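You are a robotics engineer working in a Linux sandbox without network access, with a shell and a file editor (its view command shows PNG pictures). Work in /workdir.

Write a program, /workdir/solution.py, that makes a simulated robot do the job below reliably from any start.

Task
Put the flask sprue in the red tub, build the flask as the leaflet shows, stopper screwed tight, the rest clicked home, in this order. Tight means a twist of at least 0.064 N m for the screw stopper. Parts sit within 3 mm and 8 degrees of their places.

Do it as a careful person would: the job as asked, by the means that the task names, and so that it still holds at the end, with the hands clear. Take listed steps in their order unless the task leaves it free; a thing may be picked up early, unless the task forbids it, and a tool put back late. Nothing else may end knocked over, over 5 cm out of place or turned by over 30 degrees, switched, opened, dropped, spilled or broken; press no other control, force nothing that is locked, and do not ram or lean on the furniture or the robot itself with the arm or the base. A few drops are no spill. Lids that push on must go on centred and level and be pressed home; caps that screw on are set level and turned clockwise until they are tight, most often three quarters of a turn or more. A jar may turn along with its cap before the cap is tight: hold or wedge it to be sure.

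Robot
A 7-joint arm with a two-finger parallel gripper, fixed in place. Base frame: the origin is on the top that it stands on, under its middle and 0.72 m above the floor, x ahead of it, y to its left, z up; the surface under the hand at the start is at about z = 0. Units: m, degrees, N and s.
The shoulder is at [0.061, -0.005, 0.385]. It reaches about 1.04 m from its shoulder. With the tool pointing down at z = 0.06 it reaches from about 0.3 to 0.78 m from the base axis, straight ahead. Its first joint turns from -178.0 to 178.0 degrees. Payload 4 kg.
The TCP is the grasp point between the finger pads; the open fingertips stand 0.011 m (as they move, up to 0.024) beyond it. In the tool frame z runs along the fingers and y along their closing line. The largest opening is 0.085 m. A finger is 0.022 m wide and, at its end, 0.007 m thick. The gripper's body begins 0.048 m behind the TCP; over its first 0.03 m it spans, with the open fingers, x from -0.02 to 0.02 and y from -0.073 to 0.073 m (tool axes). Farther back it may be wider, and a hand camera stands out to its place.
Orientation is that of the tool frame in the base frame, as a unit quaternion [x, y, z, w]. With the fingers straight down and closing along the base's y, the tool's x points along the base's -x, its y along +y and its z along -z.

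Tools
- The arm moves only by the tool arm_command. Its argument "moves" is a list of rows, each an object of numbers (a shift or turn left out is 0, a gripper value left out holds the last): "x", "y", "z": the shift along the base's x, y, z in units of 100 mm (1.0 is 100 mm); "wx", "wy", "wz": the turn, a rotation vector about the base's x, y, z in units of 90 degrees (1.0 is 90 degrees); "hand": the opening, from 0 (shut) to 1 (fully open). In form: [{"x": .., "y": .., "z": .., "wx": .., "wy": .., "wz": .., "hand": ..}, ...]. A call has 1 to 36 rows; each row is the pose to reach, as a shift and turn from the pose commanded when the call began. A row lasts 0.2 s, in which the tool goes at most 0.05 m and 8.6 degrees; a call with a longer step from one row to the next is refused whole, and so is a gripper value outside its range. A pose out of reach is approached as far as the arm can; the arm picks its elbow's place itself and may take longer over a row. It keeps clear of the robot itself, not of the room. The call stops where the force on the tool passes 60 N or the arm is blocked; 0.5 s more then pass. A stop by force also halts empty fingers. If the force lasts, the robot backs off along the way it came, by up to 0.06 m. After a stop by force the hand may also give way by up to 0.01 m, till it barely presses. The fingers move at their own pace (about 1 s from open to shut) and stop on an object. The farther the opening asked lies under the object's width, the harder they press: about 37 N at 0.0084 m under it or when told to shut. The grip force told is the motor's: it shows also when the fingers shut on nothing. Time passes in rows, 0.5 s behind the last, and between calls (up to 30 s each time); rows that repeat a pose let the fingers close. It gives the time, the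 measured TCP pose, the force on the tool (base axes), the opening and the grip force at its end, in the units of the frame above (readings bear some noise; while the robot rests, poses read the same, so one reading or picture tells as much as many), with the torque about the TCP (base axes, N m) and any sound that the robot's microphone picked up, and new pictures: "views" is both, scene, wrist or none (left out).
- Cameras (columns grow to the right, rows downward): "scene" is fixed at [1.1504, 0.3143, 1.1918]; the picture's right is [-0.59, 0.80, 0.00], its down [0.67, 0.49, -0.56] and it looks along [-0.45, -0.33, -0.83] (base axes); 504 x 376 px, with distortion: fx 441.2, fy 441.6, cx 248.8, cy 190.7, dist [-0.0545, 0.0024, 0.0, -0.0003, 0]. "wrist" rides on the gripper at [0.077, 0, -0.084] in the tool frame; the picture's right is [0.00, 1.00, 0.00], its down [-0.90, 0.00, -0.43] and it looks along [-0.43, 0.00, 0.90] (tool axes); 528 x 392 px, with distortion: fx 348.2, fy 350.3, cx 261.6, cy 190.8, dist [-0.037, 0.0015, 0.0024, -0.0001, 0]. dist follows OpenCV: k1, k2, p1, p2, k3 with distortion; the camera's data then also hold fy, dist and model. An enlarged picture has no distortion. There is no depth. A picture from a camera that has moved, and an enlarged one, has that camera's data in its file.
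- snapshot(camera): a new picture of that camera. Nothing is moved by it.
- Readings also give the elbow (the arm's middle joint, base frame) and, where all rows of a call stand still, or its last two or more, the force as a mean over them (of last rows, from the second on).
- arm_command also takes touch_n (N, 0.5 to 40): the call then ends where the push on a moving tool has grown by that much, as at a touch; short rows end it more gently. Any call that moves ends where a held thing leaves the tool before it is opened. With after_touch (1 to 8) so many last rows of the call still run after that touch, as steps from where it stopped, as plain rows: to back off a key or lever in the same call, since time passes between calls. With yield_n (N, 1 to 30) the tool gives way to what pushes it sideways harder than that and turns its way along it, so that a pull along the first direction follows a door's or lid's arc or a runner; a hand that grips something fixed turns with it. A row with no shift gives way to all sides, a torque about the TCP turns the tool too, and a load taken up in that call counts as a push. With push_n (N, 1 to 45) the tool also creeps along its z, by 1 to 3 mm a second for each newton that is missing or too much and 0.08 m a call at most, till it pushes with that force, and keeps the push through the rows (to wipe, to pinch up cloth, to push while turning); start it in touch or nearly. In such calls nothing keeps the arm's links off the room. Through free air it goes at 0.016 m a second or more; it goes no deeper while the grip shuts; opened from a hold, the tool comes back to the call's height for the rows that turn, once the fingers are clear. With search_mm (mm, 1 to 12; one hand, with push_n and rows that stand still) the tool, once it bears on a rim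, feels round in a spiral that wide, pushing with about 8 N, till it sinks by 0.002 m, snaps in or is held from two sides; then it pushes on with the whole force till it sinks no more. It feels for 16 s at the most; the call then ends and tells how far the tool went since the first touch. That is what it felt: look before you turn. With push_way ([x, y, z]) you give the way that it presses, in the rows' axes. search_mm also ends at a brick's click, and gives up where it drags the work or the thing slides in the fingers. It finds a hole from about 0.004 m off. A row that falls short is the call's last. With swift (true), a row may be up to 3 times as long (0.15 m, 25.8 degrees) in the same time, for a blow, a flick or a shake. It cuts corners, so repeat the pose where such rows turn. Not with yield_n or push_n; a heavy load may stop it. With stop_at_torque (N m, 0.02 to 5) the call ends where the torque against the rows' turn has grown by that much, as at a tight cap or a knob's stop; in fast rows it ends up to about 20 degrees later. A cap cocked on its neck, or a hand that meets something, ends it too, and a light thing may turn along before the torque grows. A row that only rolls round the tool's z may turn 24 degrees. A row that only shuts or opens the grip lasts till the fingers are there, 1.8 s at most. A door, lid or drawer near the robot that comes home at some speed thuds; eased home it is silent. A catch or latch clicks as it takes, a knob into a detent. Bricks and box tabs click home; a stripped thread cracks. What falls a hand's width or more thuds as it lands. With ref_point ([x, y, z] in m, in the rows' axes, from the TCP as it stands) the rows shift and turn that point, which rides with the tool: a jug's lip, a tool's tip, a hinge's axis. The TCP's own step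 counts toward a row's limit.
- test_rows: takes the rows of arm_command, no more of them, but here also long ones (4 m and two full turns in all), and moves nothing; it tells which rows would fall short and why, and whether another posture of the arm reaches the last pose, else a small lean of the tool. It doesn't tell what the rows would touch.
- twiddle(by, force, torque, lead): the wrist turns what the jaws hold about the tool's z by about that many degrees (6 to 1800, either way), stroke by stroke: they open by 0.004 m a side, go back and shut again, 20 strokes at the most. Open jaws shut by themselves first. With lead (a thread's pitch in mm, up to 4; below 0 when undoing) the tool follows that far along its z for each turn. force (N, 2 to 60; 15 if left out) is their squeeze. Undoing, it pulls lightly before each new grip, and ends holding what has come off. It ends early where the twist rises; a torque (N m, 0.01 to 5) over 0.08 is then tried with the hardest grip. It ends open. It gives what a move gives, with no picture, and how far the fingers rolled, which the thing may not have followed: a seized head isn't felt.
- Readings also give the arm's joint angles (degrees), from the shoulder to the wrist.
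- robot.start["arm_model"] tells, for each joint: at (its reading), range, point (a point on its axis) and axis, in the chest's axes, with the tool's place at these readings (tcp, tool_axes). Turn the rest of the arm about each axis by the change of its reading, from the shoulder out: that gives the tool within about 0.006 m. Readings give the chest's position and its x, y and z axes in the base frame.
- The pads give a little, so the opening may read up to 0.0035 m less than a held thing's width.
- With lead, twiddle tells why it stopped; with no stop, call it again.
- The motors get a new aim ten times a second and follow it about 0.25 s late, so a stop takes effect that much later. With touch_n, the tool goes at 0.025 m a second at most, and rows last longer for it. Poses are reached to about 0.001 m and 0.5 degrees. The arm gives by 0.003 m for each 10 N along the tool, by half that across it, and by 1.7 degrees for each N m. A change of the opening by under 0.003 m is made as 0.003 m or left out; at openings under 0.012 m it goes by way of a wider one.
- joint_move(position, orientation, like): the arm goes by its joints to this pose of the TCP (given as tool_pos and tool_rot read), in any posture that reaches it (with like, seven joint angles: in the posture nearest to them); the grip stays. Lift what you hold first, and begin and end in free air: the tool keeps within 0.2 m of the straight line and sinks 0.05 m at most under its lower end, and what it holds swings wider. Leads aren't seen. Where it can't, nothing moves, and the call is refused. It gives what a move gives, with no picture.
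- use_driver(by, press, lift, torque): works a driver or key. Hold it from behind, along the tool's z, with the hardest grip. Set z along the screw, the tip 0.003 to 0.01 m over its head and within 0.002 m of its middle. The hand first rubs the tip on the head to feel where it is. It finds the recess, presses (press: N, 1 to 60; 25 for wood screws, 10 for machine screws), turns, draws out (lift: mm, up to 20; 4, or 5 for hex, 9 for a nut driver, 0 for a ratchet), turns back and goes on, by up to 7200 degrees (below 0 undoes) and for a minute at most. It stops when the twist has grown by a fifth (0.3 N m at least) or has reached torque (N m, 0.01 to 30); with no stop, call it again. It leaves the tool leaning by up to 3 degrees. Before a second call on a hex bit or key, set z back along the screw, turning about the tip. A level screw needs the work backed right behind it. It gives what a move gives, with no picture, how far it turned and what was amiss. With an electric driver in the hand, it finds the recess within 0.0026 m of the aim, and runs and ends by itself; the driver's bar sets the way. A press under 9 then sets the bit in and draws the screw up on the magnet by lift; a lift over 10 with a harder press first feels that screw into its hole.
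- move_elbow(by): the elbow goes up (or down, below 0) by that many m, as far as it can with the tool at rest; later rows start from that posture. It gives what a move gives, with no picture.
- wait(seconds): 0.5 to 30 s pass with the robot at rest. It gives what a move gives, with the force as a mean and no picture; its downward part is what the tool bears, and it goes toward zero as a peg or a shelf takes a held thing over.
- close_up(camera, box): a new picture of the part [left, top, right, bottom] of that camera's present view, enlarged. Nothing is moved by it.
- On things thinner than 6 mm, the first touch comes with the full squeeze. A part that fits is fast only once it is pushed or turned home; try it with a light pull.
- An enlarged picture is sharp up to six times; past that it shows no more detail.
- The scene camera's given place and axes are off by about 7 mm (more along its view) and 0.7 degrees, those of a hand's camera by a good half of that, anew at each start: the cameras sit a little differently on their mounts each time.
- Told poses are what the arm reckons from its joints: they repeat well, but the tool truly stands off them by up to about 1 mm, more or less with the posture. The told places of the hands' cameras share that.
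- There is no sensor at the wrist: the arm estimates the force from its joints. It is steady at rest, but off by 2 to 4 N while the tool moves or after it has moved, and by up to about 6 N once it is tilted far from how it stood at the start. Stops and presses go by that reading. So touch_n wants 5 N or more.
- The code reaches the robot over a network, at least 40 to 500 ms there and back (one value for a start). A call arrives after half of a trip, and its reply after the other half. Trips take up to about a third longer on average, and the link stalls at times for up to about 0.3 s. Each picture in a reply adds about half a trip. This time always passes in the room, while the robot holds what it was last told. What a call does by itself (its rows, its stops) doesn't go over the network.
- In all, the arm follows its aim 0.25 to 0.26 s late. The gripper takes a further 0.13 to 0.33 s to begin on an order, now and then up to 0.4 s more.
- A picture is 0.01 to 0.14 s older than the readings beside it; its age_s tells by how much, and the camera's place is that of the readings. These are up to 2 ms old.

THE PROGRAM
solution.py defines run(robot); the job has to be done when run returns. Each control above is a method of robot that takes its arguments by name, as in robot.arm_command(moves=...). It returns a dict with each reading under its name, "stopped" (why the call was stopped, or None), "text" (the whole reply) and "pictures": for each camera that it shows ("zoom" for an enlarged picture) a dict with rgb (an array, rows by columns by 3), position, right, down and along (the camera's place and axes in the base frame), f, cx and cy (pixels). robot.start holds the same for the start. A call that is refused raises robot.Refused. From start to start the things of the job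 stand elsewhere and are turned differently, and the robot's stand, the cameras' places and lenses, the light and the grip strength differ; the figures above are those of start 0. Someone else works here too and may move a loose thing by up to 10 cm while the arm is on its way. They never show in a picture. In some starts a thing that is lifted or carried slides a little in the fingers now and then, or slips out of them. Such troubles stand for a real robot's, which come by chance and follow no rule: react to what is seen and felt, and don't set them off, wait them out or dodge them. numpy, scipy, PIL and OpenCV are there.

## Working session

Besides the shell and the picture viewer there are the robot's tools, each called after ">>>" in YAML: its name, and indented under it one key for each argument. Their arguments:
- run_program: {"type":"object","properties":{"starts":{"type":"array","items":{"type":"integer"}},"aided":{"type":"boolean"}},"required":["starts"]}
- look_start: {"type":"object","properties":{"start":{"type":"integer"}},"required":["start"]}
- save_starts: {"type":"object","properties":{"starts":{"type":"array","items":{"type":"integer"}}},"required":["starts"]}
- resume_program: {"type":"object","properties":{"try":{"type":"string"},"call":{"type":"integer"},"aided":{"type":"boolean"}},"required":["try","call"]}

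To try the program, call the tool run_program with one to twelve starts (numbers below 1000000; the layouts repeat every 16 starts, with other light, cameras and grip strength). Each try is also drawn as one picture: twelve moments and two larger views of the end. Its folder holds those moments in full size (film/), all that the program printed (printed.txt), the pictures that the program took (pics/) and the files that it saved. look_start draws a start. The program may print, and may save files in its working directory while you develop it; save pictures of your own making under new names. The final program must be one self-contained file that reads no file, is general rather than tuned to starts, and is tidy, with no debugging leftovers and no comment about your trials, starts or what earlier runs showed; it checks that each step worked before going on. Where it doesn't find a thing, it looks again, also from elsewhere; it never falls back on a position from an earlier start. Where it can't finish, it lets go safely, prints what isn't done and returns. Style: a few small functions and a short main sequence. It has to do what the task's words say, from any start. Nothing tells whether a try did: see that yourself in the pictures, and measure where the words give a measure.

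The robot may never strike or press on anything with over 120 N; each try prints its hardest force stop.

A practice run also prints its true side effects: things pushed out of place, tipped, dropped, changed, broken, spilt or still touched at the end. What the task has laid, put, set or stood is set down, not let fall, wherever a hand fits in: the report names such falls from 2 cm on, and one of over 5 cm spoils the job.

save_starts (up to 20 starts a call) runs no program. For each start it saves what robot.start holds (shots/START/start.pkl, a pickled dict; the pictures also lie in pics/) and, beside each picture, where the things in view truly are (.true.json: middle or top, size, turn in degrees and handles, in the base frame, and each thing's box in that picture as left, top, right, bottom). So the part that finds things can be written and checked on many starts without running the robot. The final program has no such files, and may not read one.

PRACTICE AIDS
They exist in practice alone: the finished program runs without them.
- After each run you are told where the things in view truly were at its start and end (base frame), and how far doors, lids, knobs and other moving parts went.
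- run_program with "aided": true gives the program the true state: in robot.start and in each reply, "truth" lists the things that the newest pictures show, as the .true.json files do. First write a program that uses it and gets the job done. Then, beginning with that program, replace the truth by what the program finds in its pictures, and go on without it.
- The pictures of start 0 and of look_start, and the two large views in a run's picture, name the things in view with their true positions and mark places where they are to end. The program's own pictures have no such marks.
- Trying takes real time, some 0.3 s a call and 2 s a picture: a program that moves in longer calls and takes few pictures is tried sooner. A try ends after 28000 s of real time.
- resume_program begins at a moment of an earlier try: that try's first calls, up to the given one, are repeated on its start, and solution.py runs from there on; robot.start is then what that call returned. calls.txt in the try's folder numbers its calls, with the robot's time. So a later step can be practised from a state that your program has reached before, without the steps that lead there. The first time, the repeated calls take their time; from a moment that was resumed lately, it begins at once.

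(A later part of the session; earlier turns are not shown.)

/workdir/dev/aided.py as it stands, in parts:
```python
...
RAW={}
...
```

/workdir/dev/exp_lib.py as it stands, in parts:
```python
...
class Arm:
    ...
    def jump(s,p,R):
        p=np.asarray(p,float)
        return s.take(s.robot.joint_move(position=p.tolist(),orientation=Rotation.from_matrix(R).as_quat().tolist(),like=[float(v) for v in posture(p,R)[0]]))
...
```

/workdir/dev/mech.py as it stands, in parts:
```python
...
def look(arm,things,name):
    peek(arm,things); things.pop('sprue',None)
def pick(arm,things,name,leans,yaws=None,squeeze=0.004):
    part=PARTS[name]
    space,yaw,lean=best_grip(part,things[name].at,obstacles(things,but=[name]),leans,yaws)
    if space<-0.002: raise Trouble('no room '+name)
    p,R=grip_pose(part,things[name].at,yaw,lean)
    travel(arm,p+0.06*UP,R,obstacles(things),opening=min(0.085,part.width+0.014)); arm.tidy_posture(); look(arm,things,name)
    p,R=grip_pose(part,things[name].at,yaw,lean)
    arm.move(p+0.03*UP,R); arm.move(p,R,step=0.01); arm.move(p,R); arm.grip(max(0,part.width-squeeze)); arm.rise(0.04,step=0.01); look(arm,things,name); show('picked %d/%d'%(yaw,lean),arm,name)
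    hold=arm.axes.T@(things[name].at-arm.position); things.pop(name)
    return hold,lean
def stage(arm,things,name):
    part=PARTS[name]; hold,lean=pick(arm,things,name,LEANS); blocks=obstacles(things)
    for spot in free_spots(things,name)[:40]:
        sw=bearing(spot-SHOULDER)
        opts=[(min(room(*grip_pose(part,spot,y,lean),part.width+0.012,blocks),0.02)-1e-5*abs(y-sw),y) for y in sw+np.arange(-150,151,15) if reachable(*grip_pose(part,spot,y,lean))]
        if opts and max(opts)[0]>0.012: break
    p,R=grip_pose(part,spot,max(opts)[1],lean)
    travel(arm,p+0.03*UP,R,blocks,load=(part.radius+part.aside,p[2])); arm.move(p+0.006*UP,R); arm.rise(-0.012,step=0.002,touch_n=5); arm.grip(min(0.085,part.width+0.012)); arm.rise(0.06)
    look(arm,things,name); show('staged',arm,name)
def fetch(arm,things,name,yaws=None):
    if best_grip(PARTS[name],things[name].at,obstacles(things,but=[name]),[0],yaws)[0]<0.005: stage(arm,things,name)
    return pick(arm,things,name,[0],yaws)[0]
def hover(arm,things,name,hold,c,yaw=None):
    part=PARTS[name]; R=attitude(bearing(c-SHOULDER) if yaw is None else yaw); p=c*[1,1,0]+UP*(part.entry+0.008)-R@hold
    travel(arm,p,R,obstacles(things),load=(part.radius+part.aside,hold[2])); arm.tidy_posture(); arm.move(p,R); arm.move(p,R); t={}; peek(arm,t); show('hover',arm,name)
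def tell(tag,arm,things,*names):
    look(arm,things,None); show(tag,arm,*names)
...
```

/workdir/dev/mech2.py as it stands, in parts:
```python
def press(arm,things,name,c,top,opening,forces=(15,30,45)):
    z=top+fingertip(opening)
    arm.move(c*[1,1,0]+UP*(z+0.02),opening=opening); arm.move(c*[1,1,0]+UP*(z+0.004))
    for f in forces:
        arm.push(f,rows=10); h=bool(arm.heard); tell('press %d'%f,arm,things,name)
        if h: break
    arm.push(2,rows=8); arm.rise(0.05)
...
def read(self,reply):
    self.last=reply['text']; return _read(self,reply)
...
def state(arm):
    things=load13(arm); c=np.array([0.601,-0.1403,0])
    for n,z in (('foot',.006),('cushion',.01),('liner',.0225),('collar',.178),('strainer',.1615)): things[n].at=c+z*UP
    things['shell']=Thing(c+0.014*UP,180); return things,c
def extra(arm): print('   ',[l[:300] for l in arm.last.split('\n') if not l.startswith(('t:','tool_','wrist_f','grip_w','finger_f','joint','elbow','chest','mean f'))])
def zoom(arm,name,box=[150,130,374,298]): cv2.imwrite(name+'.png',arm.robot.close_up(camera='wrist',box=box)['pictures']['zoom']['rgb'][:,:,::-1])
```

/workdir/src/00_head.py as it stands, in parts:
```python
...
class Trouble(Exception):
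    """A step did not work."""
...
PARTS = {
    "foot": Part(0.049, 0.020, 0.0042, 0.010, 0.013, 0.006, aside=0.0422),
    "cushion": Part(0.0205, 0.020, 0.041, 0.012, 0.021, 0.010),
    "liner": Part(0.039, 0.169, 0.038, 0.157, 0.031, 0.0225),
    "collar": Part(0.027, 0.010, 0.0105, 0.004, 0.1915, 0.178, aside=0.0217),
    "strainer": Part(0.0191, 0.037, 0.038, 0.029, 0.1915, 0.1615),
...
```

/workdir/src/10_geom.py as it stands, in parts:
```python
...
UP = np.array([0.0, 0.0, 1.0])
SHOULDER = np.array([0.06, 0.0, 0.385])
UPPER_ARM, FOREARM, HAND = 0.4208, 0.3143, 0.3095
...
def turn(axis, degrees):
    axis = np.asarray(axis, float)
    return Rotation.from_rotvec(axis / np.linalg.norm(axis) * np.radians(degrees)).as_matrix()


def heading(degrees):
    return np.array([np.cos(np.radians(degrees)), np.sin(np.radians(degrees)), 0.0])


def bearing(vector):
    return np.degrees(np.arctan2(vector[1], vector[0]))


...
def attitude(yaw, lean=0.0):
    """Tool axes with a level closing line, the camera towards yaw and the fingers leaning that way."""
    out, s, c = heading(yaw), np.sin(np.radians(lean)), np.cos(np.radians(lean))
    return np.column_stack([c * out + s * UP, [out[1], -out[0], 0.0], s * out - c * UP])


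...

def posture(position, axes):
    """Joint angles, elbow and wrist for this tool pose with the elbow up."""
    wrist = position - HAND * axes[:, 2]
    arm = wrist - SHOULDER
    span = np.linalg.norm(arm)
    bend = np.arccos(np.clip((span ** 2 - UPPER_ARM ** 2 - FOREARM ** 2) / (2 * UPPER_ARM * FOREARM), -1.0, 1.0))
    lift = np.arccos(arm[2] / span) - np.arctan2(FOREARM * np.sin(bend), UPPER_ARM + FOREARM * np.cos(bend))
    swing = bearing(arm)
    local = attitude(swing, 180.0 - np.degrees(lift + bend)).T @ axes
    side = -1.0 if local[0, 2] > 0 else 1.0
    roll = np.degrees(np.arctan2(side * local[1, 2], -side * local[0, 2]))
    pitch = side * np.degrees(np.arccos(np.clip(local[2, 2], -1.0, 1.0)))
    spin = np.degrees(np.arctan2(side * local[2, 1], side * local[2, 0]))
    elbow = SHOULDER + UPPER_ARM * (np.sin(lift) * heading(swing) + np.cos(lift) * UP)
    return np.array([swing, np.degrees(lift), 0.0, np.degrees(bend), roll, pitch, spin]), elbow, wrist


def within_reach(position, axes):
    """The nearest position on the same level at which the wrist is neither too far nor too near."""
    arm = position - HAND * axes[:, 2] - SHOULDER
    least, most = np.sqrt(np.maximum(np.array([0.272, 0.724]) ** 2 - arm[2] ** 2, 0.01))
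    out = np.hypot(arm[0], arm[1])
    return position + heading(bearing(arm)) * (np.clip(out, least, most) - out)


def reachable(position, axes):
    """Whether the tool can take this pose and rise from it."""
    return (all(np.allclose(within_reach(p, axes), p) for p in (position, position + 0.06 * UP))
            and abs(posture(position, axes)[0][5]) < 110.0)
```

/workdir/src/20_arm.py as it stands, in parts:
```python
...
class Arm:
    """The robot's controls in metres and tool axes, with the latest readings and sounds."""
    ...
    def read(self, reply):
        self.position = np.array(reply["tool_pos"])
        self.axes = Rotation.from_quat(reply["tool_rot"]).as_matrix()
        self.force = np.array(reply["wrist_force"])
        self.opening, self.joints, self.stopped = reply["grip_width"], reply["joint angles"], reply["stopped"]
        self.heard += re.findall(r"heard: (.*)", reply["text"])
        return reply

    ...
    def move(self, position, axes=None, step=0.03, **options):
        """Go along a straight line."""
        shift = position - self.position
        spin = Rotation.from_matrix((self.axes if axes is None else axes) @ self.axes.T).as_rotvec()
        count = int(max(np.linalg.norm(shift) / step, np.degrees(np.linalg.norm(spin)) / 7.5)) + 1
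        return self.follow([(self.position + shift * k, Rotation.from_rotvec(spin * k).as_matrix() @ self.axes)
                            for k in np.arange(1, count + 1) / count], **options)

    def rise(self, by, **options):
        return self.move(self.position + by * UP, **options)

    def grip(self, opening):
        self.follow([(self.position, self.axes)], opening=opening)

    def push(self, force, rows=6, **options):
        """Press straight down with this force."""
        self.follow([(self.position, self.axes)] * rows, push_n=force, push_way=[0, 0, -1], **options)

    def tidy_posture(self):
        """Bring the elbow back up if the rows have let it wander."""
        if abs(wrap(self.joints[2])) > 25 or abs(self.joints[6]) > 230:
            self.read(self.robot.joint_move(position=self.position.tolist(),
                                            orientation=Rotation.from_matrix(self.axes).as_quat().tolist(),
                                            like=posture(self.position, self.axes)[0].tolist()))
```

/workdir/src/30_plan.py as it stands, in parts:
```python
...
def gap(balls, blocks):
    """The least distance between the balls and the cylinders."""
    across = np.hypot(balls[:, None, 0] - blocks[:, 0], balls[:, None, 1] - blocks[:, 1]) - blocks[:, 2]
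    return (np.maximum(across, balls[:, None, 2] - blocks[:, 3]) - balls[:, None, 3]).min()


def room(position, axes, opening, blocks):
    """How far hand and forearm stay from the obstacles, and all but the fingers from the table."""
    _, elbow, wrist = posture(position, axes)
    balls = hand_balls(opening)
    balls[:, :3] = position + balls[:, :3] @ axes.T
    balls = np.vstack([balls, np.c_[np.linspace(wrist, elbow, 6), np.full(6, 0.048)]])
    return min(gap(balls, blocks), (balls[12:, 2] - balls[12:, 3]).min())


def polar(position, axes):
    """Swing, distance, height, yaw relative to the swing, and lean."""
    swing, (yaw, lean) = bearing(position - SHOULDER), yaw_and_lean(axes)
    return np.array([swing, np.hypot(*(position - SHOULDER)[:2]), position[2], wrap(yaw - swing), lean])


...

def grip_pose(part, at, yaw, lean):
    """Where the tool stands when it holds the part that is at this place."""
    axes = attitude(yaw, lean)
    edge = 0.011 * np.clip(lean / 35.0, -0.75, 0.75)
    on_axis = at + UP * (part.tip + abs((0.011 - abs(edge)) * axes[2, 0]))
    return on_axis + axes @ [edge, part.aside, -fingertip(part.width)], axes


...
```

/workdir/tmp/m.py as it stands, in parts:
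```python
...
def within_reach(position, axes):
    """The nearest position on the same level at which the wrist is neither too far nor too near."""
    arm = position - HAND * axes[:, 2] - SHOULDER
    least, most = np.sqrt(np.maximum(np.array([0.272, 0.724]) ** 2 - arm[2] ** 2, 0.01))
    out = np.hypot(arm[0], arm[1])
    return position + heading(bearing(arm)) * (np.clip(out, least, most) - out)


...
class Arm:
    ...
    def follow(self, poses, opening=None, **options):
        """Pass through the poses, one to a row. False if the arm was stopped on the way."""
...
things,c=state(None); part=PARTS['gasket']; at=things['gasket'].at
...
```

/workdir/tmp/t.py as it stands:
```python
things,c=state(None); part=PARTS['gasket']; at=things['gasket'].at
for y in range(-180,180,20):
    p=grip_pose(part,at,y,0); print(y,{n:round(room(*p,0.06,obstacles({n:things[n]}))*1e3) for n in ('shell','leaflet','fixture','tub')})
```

View /workdir/tmp/leaf.png

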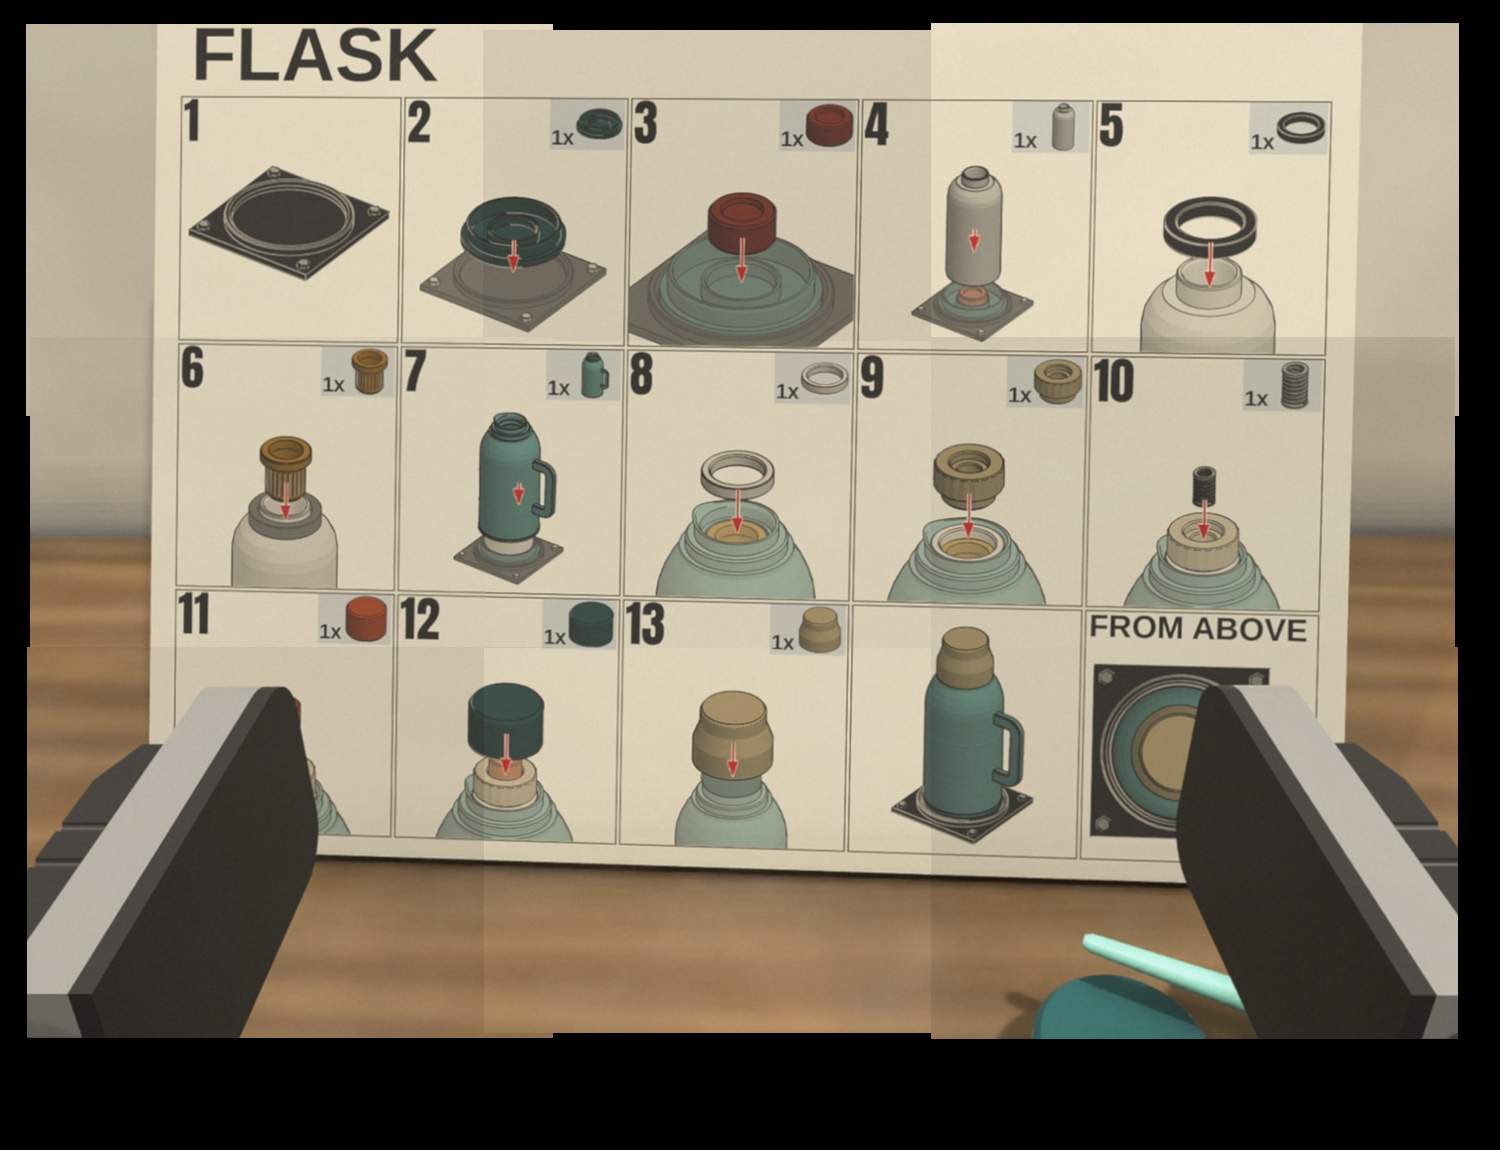

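```bash
cd /workdir; tail -12 runs/029_start13/printed.txt | cut -c1-250; echo; tail -3 runs/029_start13/calls.txt; sed -n 392,402p runs/029_start13/calls.txt | cut -c1-200; cat runs/031_start13/printed.txt | cut -c1-300 | tail -30
```

```text
press 30 [0.6027, -0.1403, 0.2717] F [-4.3, 3.2, 30.3] w 0.0   ('inner cup', [0.603, -0.141, 0.233], 0)
after [0.6007, -0.1411, 0.3212] F [2.6, -1.0, -1.3] w 0.0   ('inner cup', [0.601, -0.141, 0.234], 0)
picked -7/0 [0.361, -0.0414, 0.0661] F [1.6, -0.4, -3.2] w 0.0692   ('cup', [0.362, -0.041, 0.065], 0)
hover [0.6002, -0.1402, 0.2754] F [1.0, -0.5, -1.3] w 0.0692   ('cup', [0.601, -0.14, 0.275], 0)
    ['torque: [0.01, 0.23, 0.09]', 'the tool went since the first touch: [0.0005, 0.0019, -0.0054]', 'stopped in row 3: it sank and bears again, or is held from two sides; the commanded pose is now the measured one']
push [0.6005, -0.1384, 0.227] F [0.0, 0.3, -0.5] w 0.0692  stopped in row 3: it sank and bears again, or is held from two sides; the commanded pose i ('cup', [0.602, -0.138, 0.227], 0)
let go [0.6003, -0.138, 0.2658] F [2.0, 0.0, -1.5] w 0.079   ('cup', [0.602, -0.139, 0.227], 0)
press 6 [0.6023, -0.1391, 0.2767] F [-0.3, 0.2, 5.6] w 0.0   ('cup', [0.602, -0.139, 0.227], 0)
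press 12 [0.6024, -0.1392, 0.2766] F [-0.7, 0.3, 12.8] w 0.0   ('cup', [0.602, -0.139, 0.227], 0)
press 20 [0.6029, -0.1392, 0.2764] F [-2.5, 0.7, 19.7] w 0.0   ('cup', [0.603, -0.139, 0.226], 0)
press 30 [0.6035, -0.1396, 0.2762] F [-5.3, 1.2, 30.1] w 0.0   ('cup', [0.603, -0.139, 0.226], 1)
after [0.6017, -0.1385, 0.3259] F [0.9, -0.6, -1.4] w 0.0   ('cup', [0.602, -0.139, 0.227], 0)

525 1078.6 s arm_command
526 1079.9 s arm_command
527 1080.3 s snapshot
392 824.4 s arm_command
393 824.7 s snapshot
394 827.8 s arm_command
395 828.2 s snapshot
396 830.8 s arm_command
397 832.0 s arm_command
398 832.4 s snapshot
399 838.1 s arm_command
400 843.8 s joint_move
401 844.2 s snapshot
402 845.7 s arm_command
t: 857.7
tool_pos: [0.6834, 0.0579, 0.0597]
tool_rot: [0.868, 0.038, 0.495, -0.022]
wrist_force: [0.1, -1.3, -0.4]
torque: [0.15, 0.0, -0.12]
grip_width: 0.0217
finger_force: 19.6
joint angles: [-36.3, 97.1, -59.5, 115.3, 175.2, 70.3, -106.7]
elbow: [0.3921, -0.2541, 0.3391]
joints allow a turn about the tool's z of: [100.0, -280.0]
chest position: [0.0001, -0.0001, 0.3849]
chest axes: [[1.0, 0.0, 0.0], [0.0, 1.0, 0.0], [0.0, 0.0, 1.0]]
t: 858.8
tool_pos: [0.6833, 0.0583, 0.0571]
tool_rot: [0.868, 0.038, 0.495, -0.022]
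wrist_force: [0.0, -0.7, 0.1]
torque: [0.14, 0.12, -0.12]
grip_width: 0.0217
finger_force: 19.6
joint angles: [-35.7, 96.4, -58.3, 115.1, 175.6, 70.1, -108.2]
elbow: [0.395, -0.251, 0.3429]
out of reach, approached as far as the arm can: row 1 (row 1: joint 5 at its end (1 is at the shoulder); short by 0.022 m and 0.0 degrees)
joints allow a turn about the tool's z of: [100.0, -300.0]
chest position: [0.0001, -0.0001, 0.3849]
chest axes: [[1.0, 0.0, 0.0], [0.0, 1.0, 0.0], [0.0, 0.0, 1.0]]
```

```bash
cd /workdir
python - <<'E'
import re
s=open('src/10_geom.py').read()
s=s.replace('''def posture(position, axes):
    """Joint angles, elbow and wrist for this tool pose with the elbow up."""''','''def posture(position, axes):
    """The joint angles for this tool pose with the elbow up."""''')
s=s.replace('''    elbow = SHOULDER + UPPER_ARM * (np.sin(lift) * heading(swing) + np.cos(lift) * UP)
    return np.array([swing, np.degrees(lift), 0.0, np.degrees(bend), roll, pitch, spin]), elbow, wrist
''','''    return np.array([swing, np.degrees(lift), 0.0, np.degrees(bend), roll, pitch, spin])


def stance(joints):
    """Tool position, tool axes, elbow and wrist at these joint angles."""
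    angles = np.radians(joints) * [1, 1, -1, 1, -1, 1, -1]
    axes, points = np.eye(3), [SHOULDER]
    for length, pair in zip((UPPER_ARM, FOREARM, HAND), angles[:6].reshape(3, 2)):
        axes = axes @ Rotation.from_euler("ZY", pair).as_matrix()
        points.append(points[-1] + length * axes[:, 2])
    return points[3], axes @ turn(UP, 180.0 - joints[6]), points[1], points[2]
''')
s=s.replace('''            and abs(posture(position, axes)[0][5]) < 110.0)''','''            and (np.abs(posture(position, axes)[4:]) < [150.0, 110.0, 160.0]).all())''')
open('src/10_geom.py','w').write(s)
E
cat src/00_head.py src/10_geom.py > tmp/t.py; cat >> tmp/t.py <<'E'
print(stance([12.8, 33.1, 48.9, 86.1, -25.6, 72.4, -140.7]))
print(stance([-36.3, 97.1, -59.5, 115.3, 175.2, 70.3, -106.7]), Rotation.from_quat([0.868, 0.038, 0.495, -0.022]).as_matrix())
for y,l in ((30,40),(-100,30),(120,-50)):
    p=np.array([0.5,0.1,0.1]);R=attitude(y,l); j=posture(p,R); q=stance(j); print(j.round(),np.abs(q[0]-p).max(),np.abs(q[1]-R).max())
import pickle
for k in range(16):
    s=pickle.load(open(f'shots/{k}/start.pkl','rb')); print(k,s['tool_pos'],s['tool_rot'],s['joint angles'],np.round(s['pictures']['scene']['position'],2), s['pictures']['scene']['rgb'].shape,s['pictures']['wrist']['rgb'].shape,round(s['pictures']['wrist']['f']))
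print([ (j['range']) for j in s['arm_model']['joints']] if 'joints' in s['arm_model'] else s['arm_model'])
print(s['pictures']['wrist'].keys())
E
python tmp/t.py
```

```text
(array([ 0.5166221 , -0.13877919,  0.33334991]), array([[-9.99998741e-01, -8.91046563e-04,  1.31304158e-03],
       [-8.91516434e-04,  9.99999539e-01, -3.57307837e-04],
       [-1.31272260e-03, -3.58477985e-04, -9.99999074e-01]]), array([0.28408903, 0.05091178, 0.73751204]), array([ 0.51621571, -0.13866861,  0.64284962]))
(array([0.68492791, 0.06289007, 0.04869138]), array([[ 0.50808478,  0.08621442,  0.85698129],
       [ 0.04197524, -0.99627393,  0.07534143],
       [ 0.86028363, -0.00230784, -0.5098105 ]]), array([ 0.39653412, -0.24720888,  0.3329885 ]), array([0.4196922 , 0.0395719 , 0.20647773])) [[ 5.07247768e-01  8.77149315e-02  8.57324789e-01]
 [ 4.41713474e-02 -9.96145453e-01  7.57834296e-02]
 [ 8.60667528e-01 -5.71784437e-04 -5.09167044e-01]]
[  0.  52.   0. 140.  25. -50.   7.] 1.1102230246251565e-16 2.5444366035541076e-16
[  28.   56.    0.   89.   27.   59. -148.] 8.326672684688674e-17 4.163336342344337e-16
[ 44.  59.   0. 106.  65.  55.  18.] 1.6653345369377348e-16 2.3689041715112613e-16
0 [0.5253, -0.14, 0.3277] [0.0, 1.0, 0.0, 0.0] [12.8, 33.1, 48.9, 86.1, -25.6, 72.4, -140.7] [1.15 0.31 1.19] (376, 504, 3) (392, 528, 3) 348
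1 [0.5302, 0.1228, 0.3437] [0.002, 1.0, 0.001, 0.001] [-13.5, 34.9, -48.1, 81.9, 26.1, 74.7, 143.5] [1.14 0.08 0.83] (376, 504, 3) (392, 528, 3) 348
2 [0.1164, 0.4445, 0.3013] [0.0, 1.0, 0.0, 0.0] [76.5, 25.1, -8.7, 94.9, 4.2, 60.3, 93.4] [1.   0.78 0.82] (376, 504, 3) (392, 528, 3) 348
3 [0.4323, 0.329, 0.4001] [0.001, 1.0, 0.0, 0.0] [39.1, 26.5, -3.7, 73.0, 1.7, 80.5, 137.2] [-0.3   0.72  0.74] (376, 504, 3) (392, 528, 3) 348
4 [0.5124, 0.181, 0.3464] [0.0, 1.0, 0.0, 0.0] [-5.3, 34.3, -46.3, 81.2, 25.0, 74.9, 137.5] [1.05 0.3  0.89] (376, 504, 3) (392, 528, 3) 348
5 [0.5388, 0.0712, 0.2627] [0.0, 1.0, 0.0, 0.0] [-22.9, 43.3, -54.3, 90.1, 37.5, 66.4, 140.4] [ 1.12 -0.78  1.01] (376, 504, 3) (392, 528, 3) 348
6 [0.457, 0.0518, 0.3907] [0.0, 1.0, 0.0, 0.0] [-36.3, 25.5, -64.2, 92.1, 23.4, 77.2, 149.1] [1.76 0.72 1.21] (376, 504, 3) (392, 528, 3) 348
7 [0.4666, 0.2797, 0.3478] [0.001, 1.0, 0.003, 0.001] [21.3, 29.3, -21.0, 80.5, 10.5, 71.9, 136.8] [0.09 0.37 0.88] (376, 504, 3) (392, 528, 3) 348
8 [0.355, -0.3147, 0.3273] [0.001, 1.0, 0.001, 0.0] [-44.2, 20.9, 4.0, 95.8, -1.6, 63.4, -131.5] [1.41 0.56 0.87] (376, 504, 3) (392, 528, 3) 348
9 [0.4886, -0.1715, 0.337] [0.0, 1.0, 0.0, 0.0] [5.3, 27.4, 41.5, 89.9, -19.0, 69.9, -140.4] [ 1.72 -0.77  1.02] (376, 504, 3) (392, 528, 3) 348
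10 [0.5361, -0.0928, 0.28] [0.001, 1.0, 0.0, 0.002] [16.8, 35.4, 45.3, 91.1, -27.1, 64.8, -145.2] [1.02 0.37 0.8 ] (376, 504, 3) (392, 528, 3) 348
11 [0.0131, -0.4594, 0.4059] [-0.001, 1.0, 0.0, 0.0] [-86.6, 21.4, 14.1, 80.2, -5.2, 79.1, -79.1] [ 1.09 -0.5   1.25] (376, 504, 3) (392, 528, 3) 348
12 [-0.0083, 0.4354, 0.3385] [0.0, 1.0, -0.001, 0.0] [94.9, 21.7, -5.3, 92.5, 2.1, 66.0, 79.2] [0.21 1.27 1.13] (376, 504, 3) (392, 528, 3) 348
13 [0.48, 0.2114, 0.362] [0.0, 1.0, 0.0, 0.001] [5.7, 27.7, -32.8, 83.2, 15.2, 73.5, 140.1] [1.3  0.24 0.79] (376, 504, 3) (392, 528, 3) 348
14 [0.5052, 0.2003, 0.2535] [0.0, 1.0, 0.0, 0.0] [4.0, 37.1, -32.6, 90.4, 22.3, 59.1, 137.1] [1.03 0.8  0.76] (376, 504, 3) (392, 528, 3) 348
15 [0.5193, 0.1595, 0.3056] [0.0, 1.0, 0.0, 0.0] [-6.8, 35.9, -43.3, 85.9, 25.6, 68.4, 139.4] [1.11 0.39 0.77] (376, 504, 3) (392, 528, 3) 348
{'at': [-6.82, 35.88, -43.32, 85.92, 25.62, 68.41, 139.43], 'range': [[-175.0, 175.0], [-126.0, 126.0], [-175.0, 175.0], [2.0, 145.0], [-175.0, 175.0], [-117.0, 117.0], [-175.0, 175.0]], 'point': [[0.06, 0.0, -0.1283], [0.0594, -0.0053, 0.0], [0.181, -0.0263, 0.1705], [0.3005, -0.0359, 0.3435], [0.4448, 0.0951, 0.2694], [0.5196, 0.1593, 0.2305], [0.5195, 0.1595, 0.063]], 'axis': [[0.0, 0.0, 1.0], [0.1188, 0.9929, 0.0], [-0.582, 0.0696, -0.8102], [-0.4655, 0.7884, 0.4021], [-0.7066, -0.6046, 0.3677], [-0.6502, 0.7598, -0.0001], [-0.0003, -0.0002, 1.0]], 'slides': [False, False, False, False, False, False, False], 'tcp': [0.5195, 0.1595, -0.079], 'tool_axes': [[-1.0, 0.0002, -0.0003], [0.0002, 1.0, 0.0002], [0.0003, 0.0002, -1.0]]}
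dict_keys(['position', 'right', 'down', 'along', 'f', 'cx', 'cy', 'fy', 'dist', 'model', 'age_s', 'rgb'])
```

```bash
cd /workdir; python - <<'E'
s=open('src/20_arm.py').read()
s=s.replace('''        self.opening, self.joints, self.stopped = reply["grip_width"], reply["joint angles"], reply["stopped"]
''','''        self.opening, self.squeeze, self.joints = reply["grip_width"], reply["finger_force"], reply["joint angles"]
        self.stopped = reply["stopped"] or ("out of reach" if "out of reach" in reply["text"] else None)
''')
i=s.index('    def tidy_posture')
s=s[:i]+'''    def jump(self, joints):
        """Go to this posture by the joints, or else by rows along the same way."""
        position, axes = stance(joints)[:2]
        try:
            self.read(self.robot.joint_move(position=position.tolist(), like=joints.tolist(),
                                            orientation=Rotation.from_matrix(axes).as_quat().tolist()))
        except self.robot.Refused as why:
            print("REFUSED", why)
            return self.move(position, axes)
        return not self.stopped


'''
open('src/20_arm.py','w').write(s)
s=open('src/30_plan.py').read()
s=s.replace("    _, elbow, wrist = posture(position, axes)\n","    elbow, wrist = stance(posture(position, axes))[2:]\n")
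i=s.index('def polar'); j=s.index('def grip_pose')
s=s[:i]+'''def climb(position, axes, height):
    """Poses straight up to this height, drawn in where the arm is too short."""
    levels = np.linspace(position[2], height, int((height - position[2]) / 0.035) + 2)
    return [(within_reach(np.r_[position[:2], z], axes), axes) for z in levels]


def travel(arm, position, axes, blocks, load=(0.01, 0.025), opening=None):
    """Rise, swing over everything and come down at the pose. The load is (radius, depth under the TCP)."""
    widest, (radius, depth) = max(arm.opening, opening or 0.0), load

    def clear(at, turned):
        held = np.array([[at[0], at[1], at[2] - depth + radius, radius]])
        return min(at[2] - depth, gap(held, blocks), room(at, turned, widest, blocks)) > 0.015

    for height in np.arange(max(arm.position[2], position[2]), 0.6, 0.02):
        up, down = climb(arm.position, arm.axes, height), climb(position, axes, height)[::-1]
        start, end = posture(*up[-1]), posture(*down[0])
        if all(clear(*stance(joints)[:2]) for joints in np.linspace(start, end, 30)):
            break
    legs = np.linspace(start, end, int(abs(end[0] - start[0]) / 60) + 2)[1:]
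    if not (arm.follow(up[1:]) and all(map(arm.jump, legs)) and arm.follow(down, opening)):
        raise Trouble(f"the arm was stopped on its way: {arm.stopped}")


'''+s[j:]
open('src/30_plan.py','w').write(s)
s=open('dev/mech.py').read()
s=s.replace(' arm.tidy_posture();','')
open('dev/mech.py','w').write(s)
E
cat > tmp/r.py <<'E'
def lower(arm,things,name,c,opening,forces):
    hold=fetch(arm,things,name); print(arm.joints); hover(arm,things,name,hold,c); zoom(arm,name.replace(' ','_')+'_hover',[120,100,404,313]); print(arm.joints)
    arm.rise(-0.06,step=0.002,touch_n=6); tell('touch',arm,things,name); extra(arm)
    arm.push(10,rows=8); tell('push10',arm,things,name)
    arm.push(3,rows=5); arm.grip(min(0.085,PARTS[name].width+0.01)); arm.rise(0.06); tell('let go',arm,things,name); zoom(arm,name.replace(' ','_')+'_after',[120,100,404,313])
    t=things[name].at; press(arm,things,name,t,t[2]+PARTS[name].height,opening,forces); tell('after',arm,things,name)
def run(robot):
    arm=Arm(robot); things,c=state(arm)
    for n,z in (('gasket',.199),('stopper',.2005),('spring',.211)): things[n].at=c+z*UP
    look(arm,things,None); c=things['spring'].at*[1,1,0]; print(c,RAW['stopper'])
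    PARTS['button'].entry=0.231; PARTS['inner cup'].entry=0.238
    lower(arm,things,'button',c,0.0,(6,12,20,30))
    lower(arm,things,'inner cup',c,0.0,(6,12,20,30))
    lower(arm,things,'cup',c,0.0,(6,12,20,30))
E
./build.sh dev/aided.py dev/mech.py dev/start13.py dev/mech2.py tmp/r.py
```

```text
(no output)
```

>>> resume_program:
  try: "029_start13"
  call: 398
  aided: true

```text
start 13: the program crashed; ended at 896 s after 32 calls; force stops 0; side effects: none; picture: runs/032_start13/film.png
truly, at the start (base frame, m): flask sprue middle [0.402, -0.177, 0.216], turned 165.0 degrees; flask foot middle [0.594, 0.056, 0.01], turned 74.0 degrees; liner cushion middle [0.466, -0.024, 0.01], turned 95.0 degrees; steel liner middle [0.905, -0.339, 0.085], turned 174.0 degrees; rubber collar middle [0.771, -0.139, 0.005], turned -66.0 degrees; tea strainer middle [0.943, -0.014, 0.019], turned 125.0 degrees; inner cup middle [0.303, 0.047, 0.015], turned -159.0 degrees; small flask shell middle [0.385, -0.173, 0.098], turned 165.0 degrees; neck gasket middle [0.524, -0.219, 0.004], turned 52.0 degrees; screw stopper middle [0.691, -0.058, 0.013], turned -33.0 degrees; pouring button middle [0.546, -0.057, 0.008], turned -121.0 degrees; flask cup middle [0.362, -0.041, 0.026], turned -175.0 degrees
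truly, at the end (base frame, m): flask foot middle [0.601, -0.14, 0.016], turned -5.0 degrees; stopper spring middle [0.6, -0.14, 0.221], turned 120.0 degrees; inner cup middle [0.303, 0.047, 0.015], turned -159.0 degrees; small flask shell middle [0.592, -0.125, 0.112], turned 120.0 degrees; neck gasket middle [0.601, -0.14, 0.203], turned 15.0 degrees; screw stopper middle [0.601, -0.14, 0.213], turned -117.0 degrees; flask cup middle [0.362, -0.041, 0.026], turned -175.0 degrees; leaflet middle [0.588, -0.375, 0.133], turned -178.0 degrees
[ 0.6  -0.14  0.  ] {'name': 'screw stopper', 'centre': [0.601, -0.14, 0.213], 'size': [0.042, 0.042, 0.025], 'yaw': -117.0, 'tilt': 0, 'foot_top_z': [0.2, 0.225]}
picked -51/60 [0.5353, -0.0435, 0.0688] F [1.6, -0.5, -1.0] w 0.022   ('button', [0.546, -0.057, 0.048], 0)
REFUSED it found no way there; nothing moved
staged [0.6834, 0.0575, 0.1093] F [1.4, -0.2, -0.9] w 0.0334   ('button', [0.693, 0.071, 0.011], 90)
picked 6/0 [0.6927, 0.0711, 0.0749] F [1.6, 1.1, -1.3] w 0.0243   ('button', [0.693, 0.071, 0.05], 89)
[5.9, 64.6, -0.9, 60.5, 1.0, 54.9, -0.2]
Traceback (most recent call last):
  File "solution.py", line 411, in run
    lower(arm,things,'button',c,0.0,(6,12,20,30))
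    ~~~~~^^^^^^^^^^^^^^^^^^^^^^^^^^^^^^^^^^^^^^^^
  File "solution.py", line 401, in lower
    hold=fetch(arm,things,name); print(arm.joints); hover(arm,things,name,hold,c); zoom(arm,name.replace(' ','_')+'_hover',[120,100,404,313]); print(arm.joints)
                                                    ~~~~~^^^^^^^^^^^^^^^^^^^^^^^^
  File "solution.py", line 369, in hover
    travel(arm,p,R,obstacles(things),load=(part.radius+part.aside,hold[2])); arm.move(p,R); arm.move(p,R); t={}; peek(arm,t); show('hover',arm,name)
    ~~~~~~^^^^^^^^^^^^^^^^^^^^^^^^^^^^^^^^^^^^^^^^^^^^^^^^^^^^^^^^^^^^^^^^^
  File "solution.py", line 286, in travel
    raise Trouble(f"the arm was stopped on its way: {arm.stopped}")
<run_path>.Trouble: the arm was stopped on its way: the held thing left the tool; the commanded pose is now the measured one
```

```bash
cd /workdir; python - <<'E'
s=open('src/30_plan.py').read()
i=s.index('    for height in np.arange(max(arm.position[2]'); j=s.index('def grip_pose')
s=s[:i]+'''    for height in np.arange(max(arm.position[2], position[2]), 0.6, 0.02):
        up, down = climb(arm.position, arm.axes, height), climb(position, axes, height)[::-1]
        goal = posture(*down[0])
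        if all(clear(*stance(joints)[:2]) for joints in np.linspace(posture(*up[-1]), goal, 30)):
            break
    if not (arm.follow(up[1:]) and arm.swing(goal) and arm.follow(down, opening)):
        raise Trouble(f"the arm was stopped on its way: {arm.stopped}")


'''+s[j:]
open('src/30_plan.py','w').write(s)
s=open('src/20_arm.py').read()
i=s.index('    def jump')
s=s[:i]+'''    def swing(self, goal):
        """Go to this posture by the joints, in short legs, so that the elbow stays up."""
        for joints in np.linspace(self.joints, goal, int(np.abs(goal - self.joints)[:6].max() / 50) + 2)[1:]:
            position, axes = stance(joints)[:2]
            try:
                self.read(self.robot.joint_move(position=position.tolist(), like=joints.tolist(),
                                                orientation=Rotation.from_matrix(axes).as_quat().tolist()))
            except self.robot.Refused as why:
                print("REFUSED", why, self.joints, joints.round())
                self.move(position, axes)
            if self.stopped:
                return False
        return True


'''
open('src/20_arm.py','w').write(s)
s=open('dev/mech.py').read()
s=s.replace("arm.rise(-0.012,step=0.002,touch_n=5); arm.grip","arm.rise(-0.012,step=0.002,touch_n=5); print(arm.joints,arm.stopped); arm.grip")
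open('dev/mech.py','w').write(s)
E
./build.sh dev/aided.py dev/mech.py dev/start13.py dev/mech2.py tmp/r.py
```

```text
(no output)
```

>>> resume_program:
  try: "029_start13"
  call: 398
  aided: true

```text
start 13: the program crashed; ended at 875 s after 18 calls; force stops 0; side effects: none; picture: runs/033_start13/film.png
truly, at the start (base frame, m): flask sprue middle [0.402, -0.177, 0.216], turned 165.0 degrees; flask foot middle [0.594, 0.056, 0.01], turned 74.0 degrees; liner cushion middle [0.466, -0.024, 0.01], turned 95.0 degrees; steel liner middle [0.905, -0.339, 0.085], turned 174.0 degrees; rubber collar middle [0.771, -0.139, 0.005], turned -66.0 degrees; tea strainer middle [0.943, -0.014, 0.019], turned 125.0 degrees; inner cup middle [0.303, 0.047, 0.015], turned -159.0 degrees; small flask shell middle [0.385, -0.173, 0.098], turned 165.0 degrees; neck gasket middle [0.524, -0.219, 0.004], turned 52.0 degrees; screw stopper middle [0.691, -0.058, 0.013], turned -33.0 degrees; pouring button middle [0.546, -0.057, 0.008], turned -121.0 degrees; flask cup middle [0.362, -0.041, 0.026], turned -175.0 degrees
truly, at the end (base frame, m): flask sprue middle [0.238, -0.2, 0.036], turned 141.0 degrees; flask foot middle [0.601, -0.14, 0.016], turned -5.0 degrees; stopper spring middle [0.6, -0.14, 0.221], turned 120.0 degrees; inner cup middle [0.28, 0.07, 0.015], turned -131.0 degrees; small flask shell middle [0.592, -0.125, 0.112], turned 120.0 degrees; screw stopper middle [0.601, -0.14, 0.213], turned -117.0 degrees; pouring button middle [0.692, 0.059, 0.011], turned -85.0 degrees; flask cup middle [0.307, -0.04, 0.026], turned -156.0 degrees; leaflet middle [0.588, -0.375, 0.133], turned -178.0 degrees
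[ 0.6  -0.14  0.  ] {'name': 'screw stopper', 'centre': [0.601, -0.14, 0.213], 'size': [0.042, 0.042, 0.025], 'yaw': -117.0, 'tilt': 0, 'foot_top_z': [0.2, 0.225]}
picked -51/60 [0.5357, -0.0433, 0.0687] F [2.3, -1.2, -0.3] w 0.022   ('button', [0.546, -0.057, 0.048], 0)
Traceback (most recent call last):
  File "solution.py", line 413, in run
    lower(arm,things,'button',c,0.0,(6,12,20,30))
    ~~~~~^^^^^^^^^^^^^^^^^^^^^^^^^^^^^^^^^^^^^^^^
  File "solution.py", line 403, in lower
    hold=fetch(arm,things,name); print(arm.joints); hover(arm,things,name,hold,c); zoom(arm,name.replace(' ','_')+'_hover',[120,100,404,313]); print(arm.joints)
  File "solution.py", line 367, in fetch
    if best_grip(PARTS[name],things[name].at,obstacles(things,but=[name]),[0],yaws)[0]<0.005: stage(arm,things,name)
                                                                                              ~~~~~^^^^^^^^^^^^^^^^^
  File "solution.py", line 364, in stage
    travel(arm,p+0.03*UP,R,blocks,load=(part.radius+part.aside,p[2])); arm.move(p+0.006*UP,R); arm.rise(-0.012,step=0.002,touch_n=5); print(arm.joints,arm.stopped); arm.grip(min(0.085,part.width+0.012)); arm.rise(0.06)
    ~~~~~~^^^^^^^^^^^^^^^^^^^^^^^^^^^^^^^^^^^^^^^^^^^^^^^^^^^^^^^^^^^
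  File "solution.py", line 288, in travel
    raise Trouble(f"the arm was stopped on its way: {arm.stopped}")
<run_path>.Trouble: the arm was stopped on its way: stopped in row 5: the held thing left the tool; the commanded pose is now the measured one
```

View /workdir/runs/033_start13/film.png

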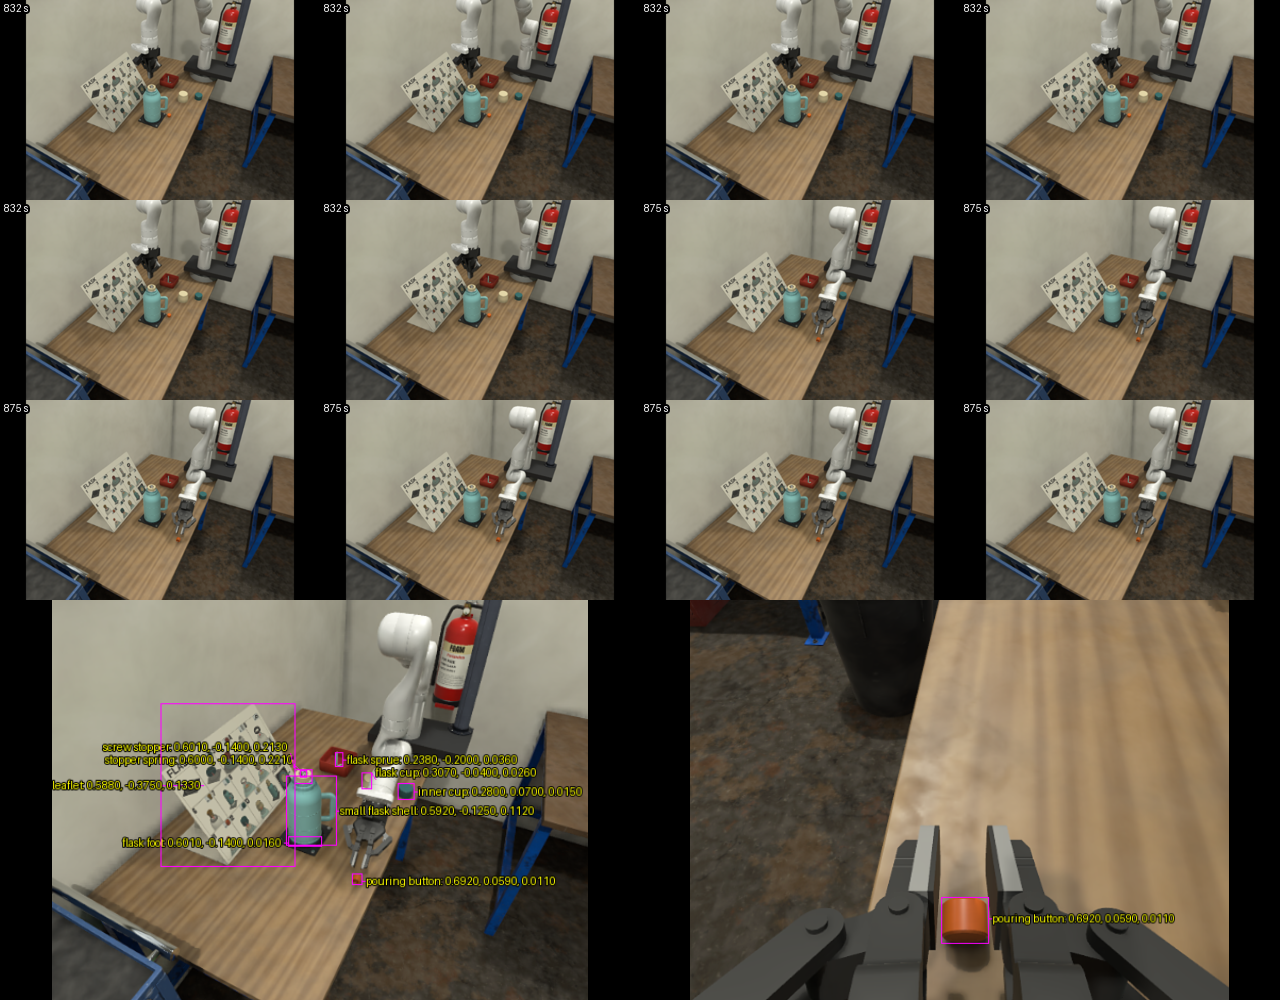

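```bash
cd /workdir; tail -19 runs/033_start13/calls.txt; ls runs/033_start13 runs/033_start13/pics | head -30
```

```text
398 832.6 s snapshot
399 833.1 s snapshot
400 834.5 s arm_command
401 839.5 s joint_move
402 844.5 s joint_move
403 847.5 s arm_command
404 847.8 s snapshot
405 849.1 s arm_command
406 850.7 s arm_command
407 851.8 s arm_command
408 853.8 s arm_command
409 855.6 s arm_command
410 856.0 s snapshot
411 857.9 s arm_command
412 861.4 s joint_move
413 865.8 s joint_move
414 869.5 s joint_move
415 872.9 s joint_move
416 874.6 s arm_command
runs/033_start13:
calls.txt
film
film.png
pics
printed.txt
solution.py

runs/033_start13/pics:
463_wrist.json
463_wrist.png
464_wrist.json
464_wrist.png
469_wrist.json
469_wrist.png
475_wrist.json
475_wrist.png
```

```bash
cd /workdir; python - <<'E'
s=open('src/10_geom.py').read()
i=s.index('def posture'); j=s.index('def stance')
s=s[:i]+'''def posture(position, axes, like=(0.0,) * 7):
    """The joint angles for this tool pose with the elbow up and the wrist turned most like that."""
    arm = position - HAND * axes[:, 2] - SHOULDER
    span = np.linalg.norm(arm)
    bend = np.arccos(np.clip((span ** 2 - UPPER_ARM ** 2 - FOREARM ** 2) / (2 * UPPER_ARM * FOREARM), -1.0, 1.0))
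    lift = np.arccos(arm[2] / span) - np.arctan2(FOREARM * np.sin(bend), UPPER_ARM + FOREARM * np.cos(bend))
    local = attitude(bearing(arm), 180.0 - np.degrees(lift + bend)).T @ axes
    wrists = [np.degrees([np.arctan2(side * local[1, 2], -side * local[0, 2]),
                          side * np.arccos(np.clip(local[2, 2], -1.0, 1.0)),
                          np.arctan2(side * local[2, 1], side * local[2, 0])]) for side in (1, -1)]
    wrist = min(wrists, key=lambda angles: abs(angles[0] - like[4]))
    return np.r_[bearing(arm), np.degrees(lift), 0.0, np.degrees(bend), wrist]


'''+s[j:]
open('src/10_geom.py','w').write(s)
s=open('src/30_plan.py').read()
s=s.replace("np.linspace(posture(*up[-1]), goal, 30)","np.linspace(posture(*up[-1], arm.joints), goal, 30)")
s=s.replace("    if not (arm.follow(up[1:])","    print('travel',round(height,2),arm.joints,posture(*up[-1], arm.joints).round(),goal.round())\n    if not (arm.follow(up[1:])")
open('src/30_plan.py','w').write(s)
E
./build.sh dev/aided.py dev/mech.py dev/start13.py dev/mech2.py tmp/r.py
```

```text
(no output)
```

>>> resume_program:
  try: "029_start13"
  call: 398
  aided: true

```text
start 13: the program ran to its end; ended at 1102 s after 164 calls; force stops 0; side effects: none; picture: runs/034_start13/film.png
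truly, at the start (base frame, m): flask sprue middle [0.402, -0.177, 0.216], turned 165.0 degrees; flask foot middle [0.594, 0.056, 0.01], turned 74.0 degrees; liner cushion middle [0.466, -0.024, 0.01], turned 95.0 degrees; steel liner middle [0.905, -0.339, 0.085], turned 174.0 degrees; rubber collar middle [0.771, -0.139, 0.005], turned -66.0 degrees; tea strainer middle [0.943, -0.014, 0.019], turned 125.0 degrees; inner cup middle [0.303, 0.047, 0.015], turned -159.0 degrees; small flask shell middle [0.385, -0.173, 0.098], turned 165.0 degrees; neck gasket middle [0.524, -0.219, 0.004], turned 52.0 degrees; screw stopper middle [0.691, -0.058, 0.013], turned -33.0 degrees; pouring button middle [0.546, -0.057, 0.008], turned -121.0 degrees; flask cup middle [0.362, -0.041, 0.026], turned -175.0 degrees
truly, at the end (base frame, m): flask sprue middle [0.238, -0.2, 0.036], turned 141.0 degrees; flask foot middle [0.601, -0.14, 0.016], turned -5.0 degrees; small flask shell middle [0.592, -0.125, 0.112], turned 120.0 degrees; flask cup middle [0.6, -0.14, 0.22], turned -171.0 degrees; leaflet middle [0.588, -0.375, 0.133], turned -178.0 degrees
r cup', [0.6, -0.14, 0.224], 0)
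    ['torque: [-0.03, 0.17, 0.14]', "stopped in row 22: the force on the tool changed by as much as was asked; the commanded pose now lies on the row's line, as far along as the tool got"]
push10 [0.6004, -0.1403, 0.2426] F [0.0, 1.1, 9.9] w 0.0502   ('inner cup', [0.6, -0.14, 0.224], 0)
let go [0.6003, -0.1399, 0.3014] F [1.8, 0.2, -0.5] w 0.06   ('inner cup', [0.6, -0.14, 0.224], 0)
press 6 [0.6008, -0.1396, 0.2627] F [1.3, 0.4, 5.8] w 0.0   ('inner cup', [0.6, -0.14, 0.224], 0)
press 12 [0.6011, -0.1396, 0.2626] F [-0.2, 0.8, 11.8] w 0.0   ('inner cup', [0.601, -0.14, 0.224], 0)
press 20 [0.6014, -0.1399, 0.2625] F [-2.1, 1.9, 19.6] w 0.0   ('inner cup', [0.601, -0.141, 0.224], 0)
press 30 [0.6024, -0.14, 0.2628] F [-5.6, 2.1, 30.5] w 0.0   ('inner cup', [0.602, -0.141, 0.224], 0)
after [0.5996, -0.1393, 0.311] F [1.5, 0.4, -0.3] w 0.0   ('inner cup', [0.6, -0.14, 0.224], 0)
travel 0.31 [-14.4, 37.9, 0.7, 70.0, -0.7, 72.2, 0.8] [-15.  38.   0.  70.  -0.  72.   1.] [ -9.   3.   0. 123.   0.  54.  -0.]
picked -8/0 [0.3324, -0.0415, 0.0663] F [1.3, -0.2, -2.5] w 0.0692   ('cup', [0.332, -0.041, 0.066], 0)
[-8.5, 43.5, 0.3, 138.9, 1.1, -2.3, -1.3]
travel 0.29 [-8.5, 43.5, 0.3, 138.9, 1.1, -2.3, -1.3] [ -8.   5.   0. 125.   0.  50.  -1.] [-15.  39.   0.  72.   0.  70.   0.]
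hover [0.6, -0.141, 0.2745] F [1.2, 0.4, -1.4] w 0.0692   ('cup', [0.599, -0.141, 0.274], 0)
[-14.1, 40.1, 1.2, 72.9, -0.8, 67.5, 0.8]
touch [0.6005, -0.1406, 0.2206] F [2.0, 0.5, 0.4] w 0.0692  stopped in row 31: the force on the tool changed by as much as was asked; the commanded po ('cup', [0.6, -0.14, 0.22], 0)
    ['torque: [-0.03, 0.08, 0.04]', "stopped in row 31: the force on the tool changed by as much as was asked; the commanded pose now lies on the row's line, as far along as the tool got"]
push10 [0.6011, -0.1406, 0.2201] F [0.6, 1.2, 9.2] w 0.0692   ('cup', [0.601, -0.14, 0.22], 0)
let go [0.5991, -0.1412, 0.2783] F [1.7, -0.2, -2.1] w 0.079 ['snap']  ('cup', [0.6, -0.14, 0.22], 0)
press 6 [0.6014, -0.1404, 0.2703] F [-1.0, 0.9, 6.8] w 0.0   ('cup', [0.601, -0.14, 0.22], 0)
press 12 [0.6013, -0.1404, 0.2702] F [-0.9, 0.6, 12.3] w 0.0   ('cup', [0.601, -0.14, 0.22], 0)
press 20 [0.6017, -0.1404, 0.2702] F [-3.3, 1.1, 20.0] w 0.0   ('cup', [0.601, -0.14, 0.22], 0)
press 30 [0.6023, -0.1405, 0.2702] F [-5.5, 1.7, 30.7] w 0.0   ('cup', [0.602, -0.14, 0.22], 0)
after [0.6003, -0.1398, 0.3195] F [1.3, 0.2, -1.5] w 0.0   ('cup', [0.6, -0.14, 0.22], 0)
```

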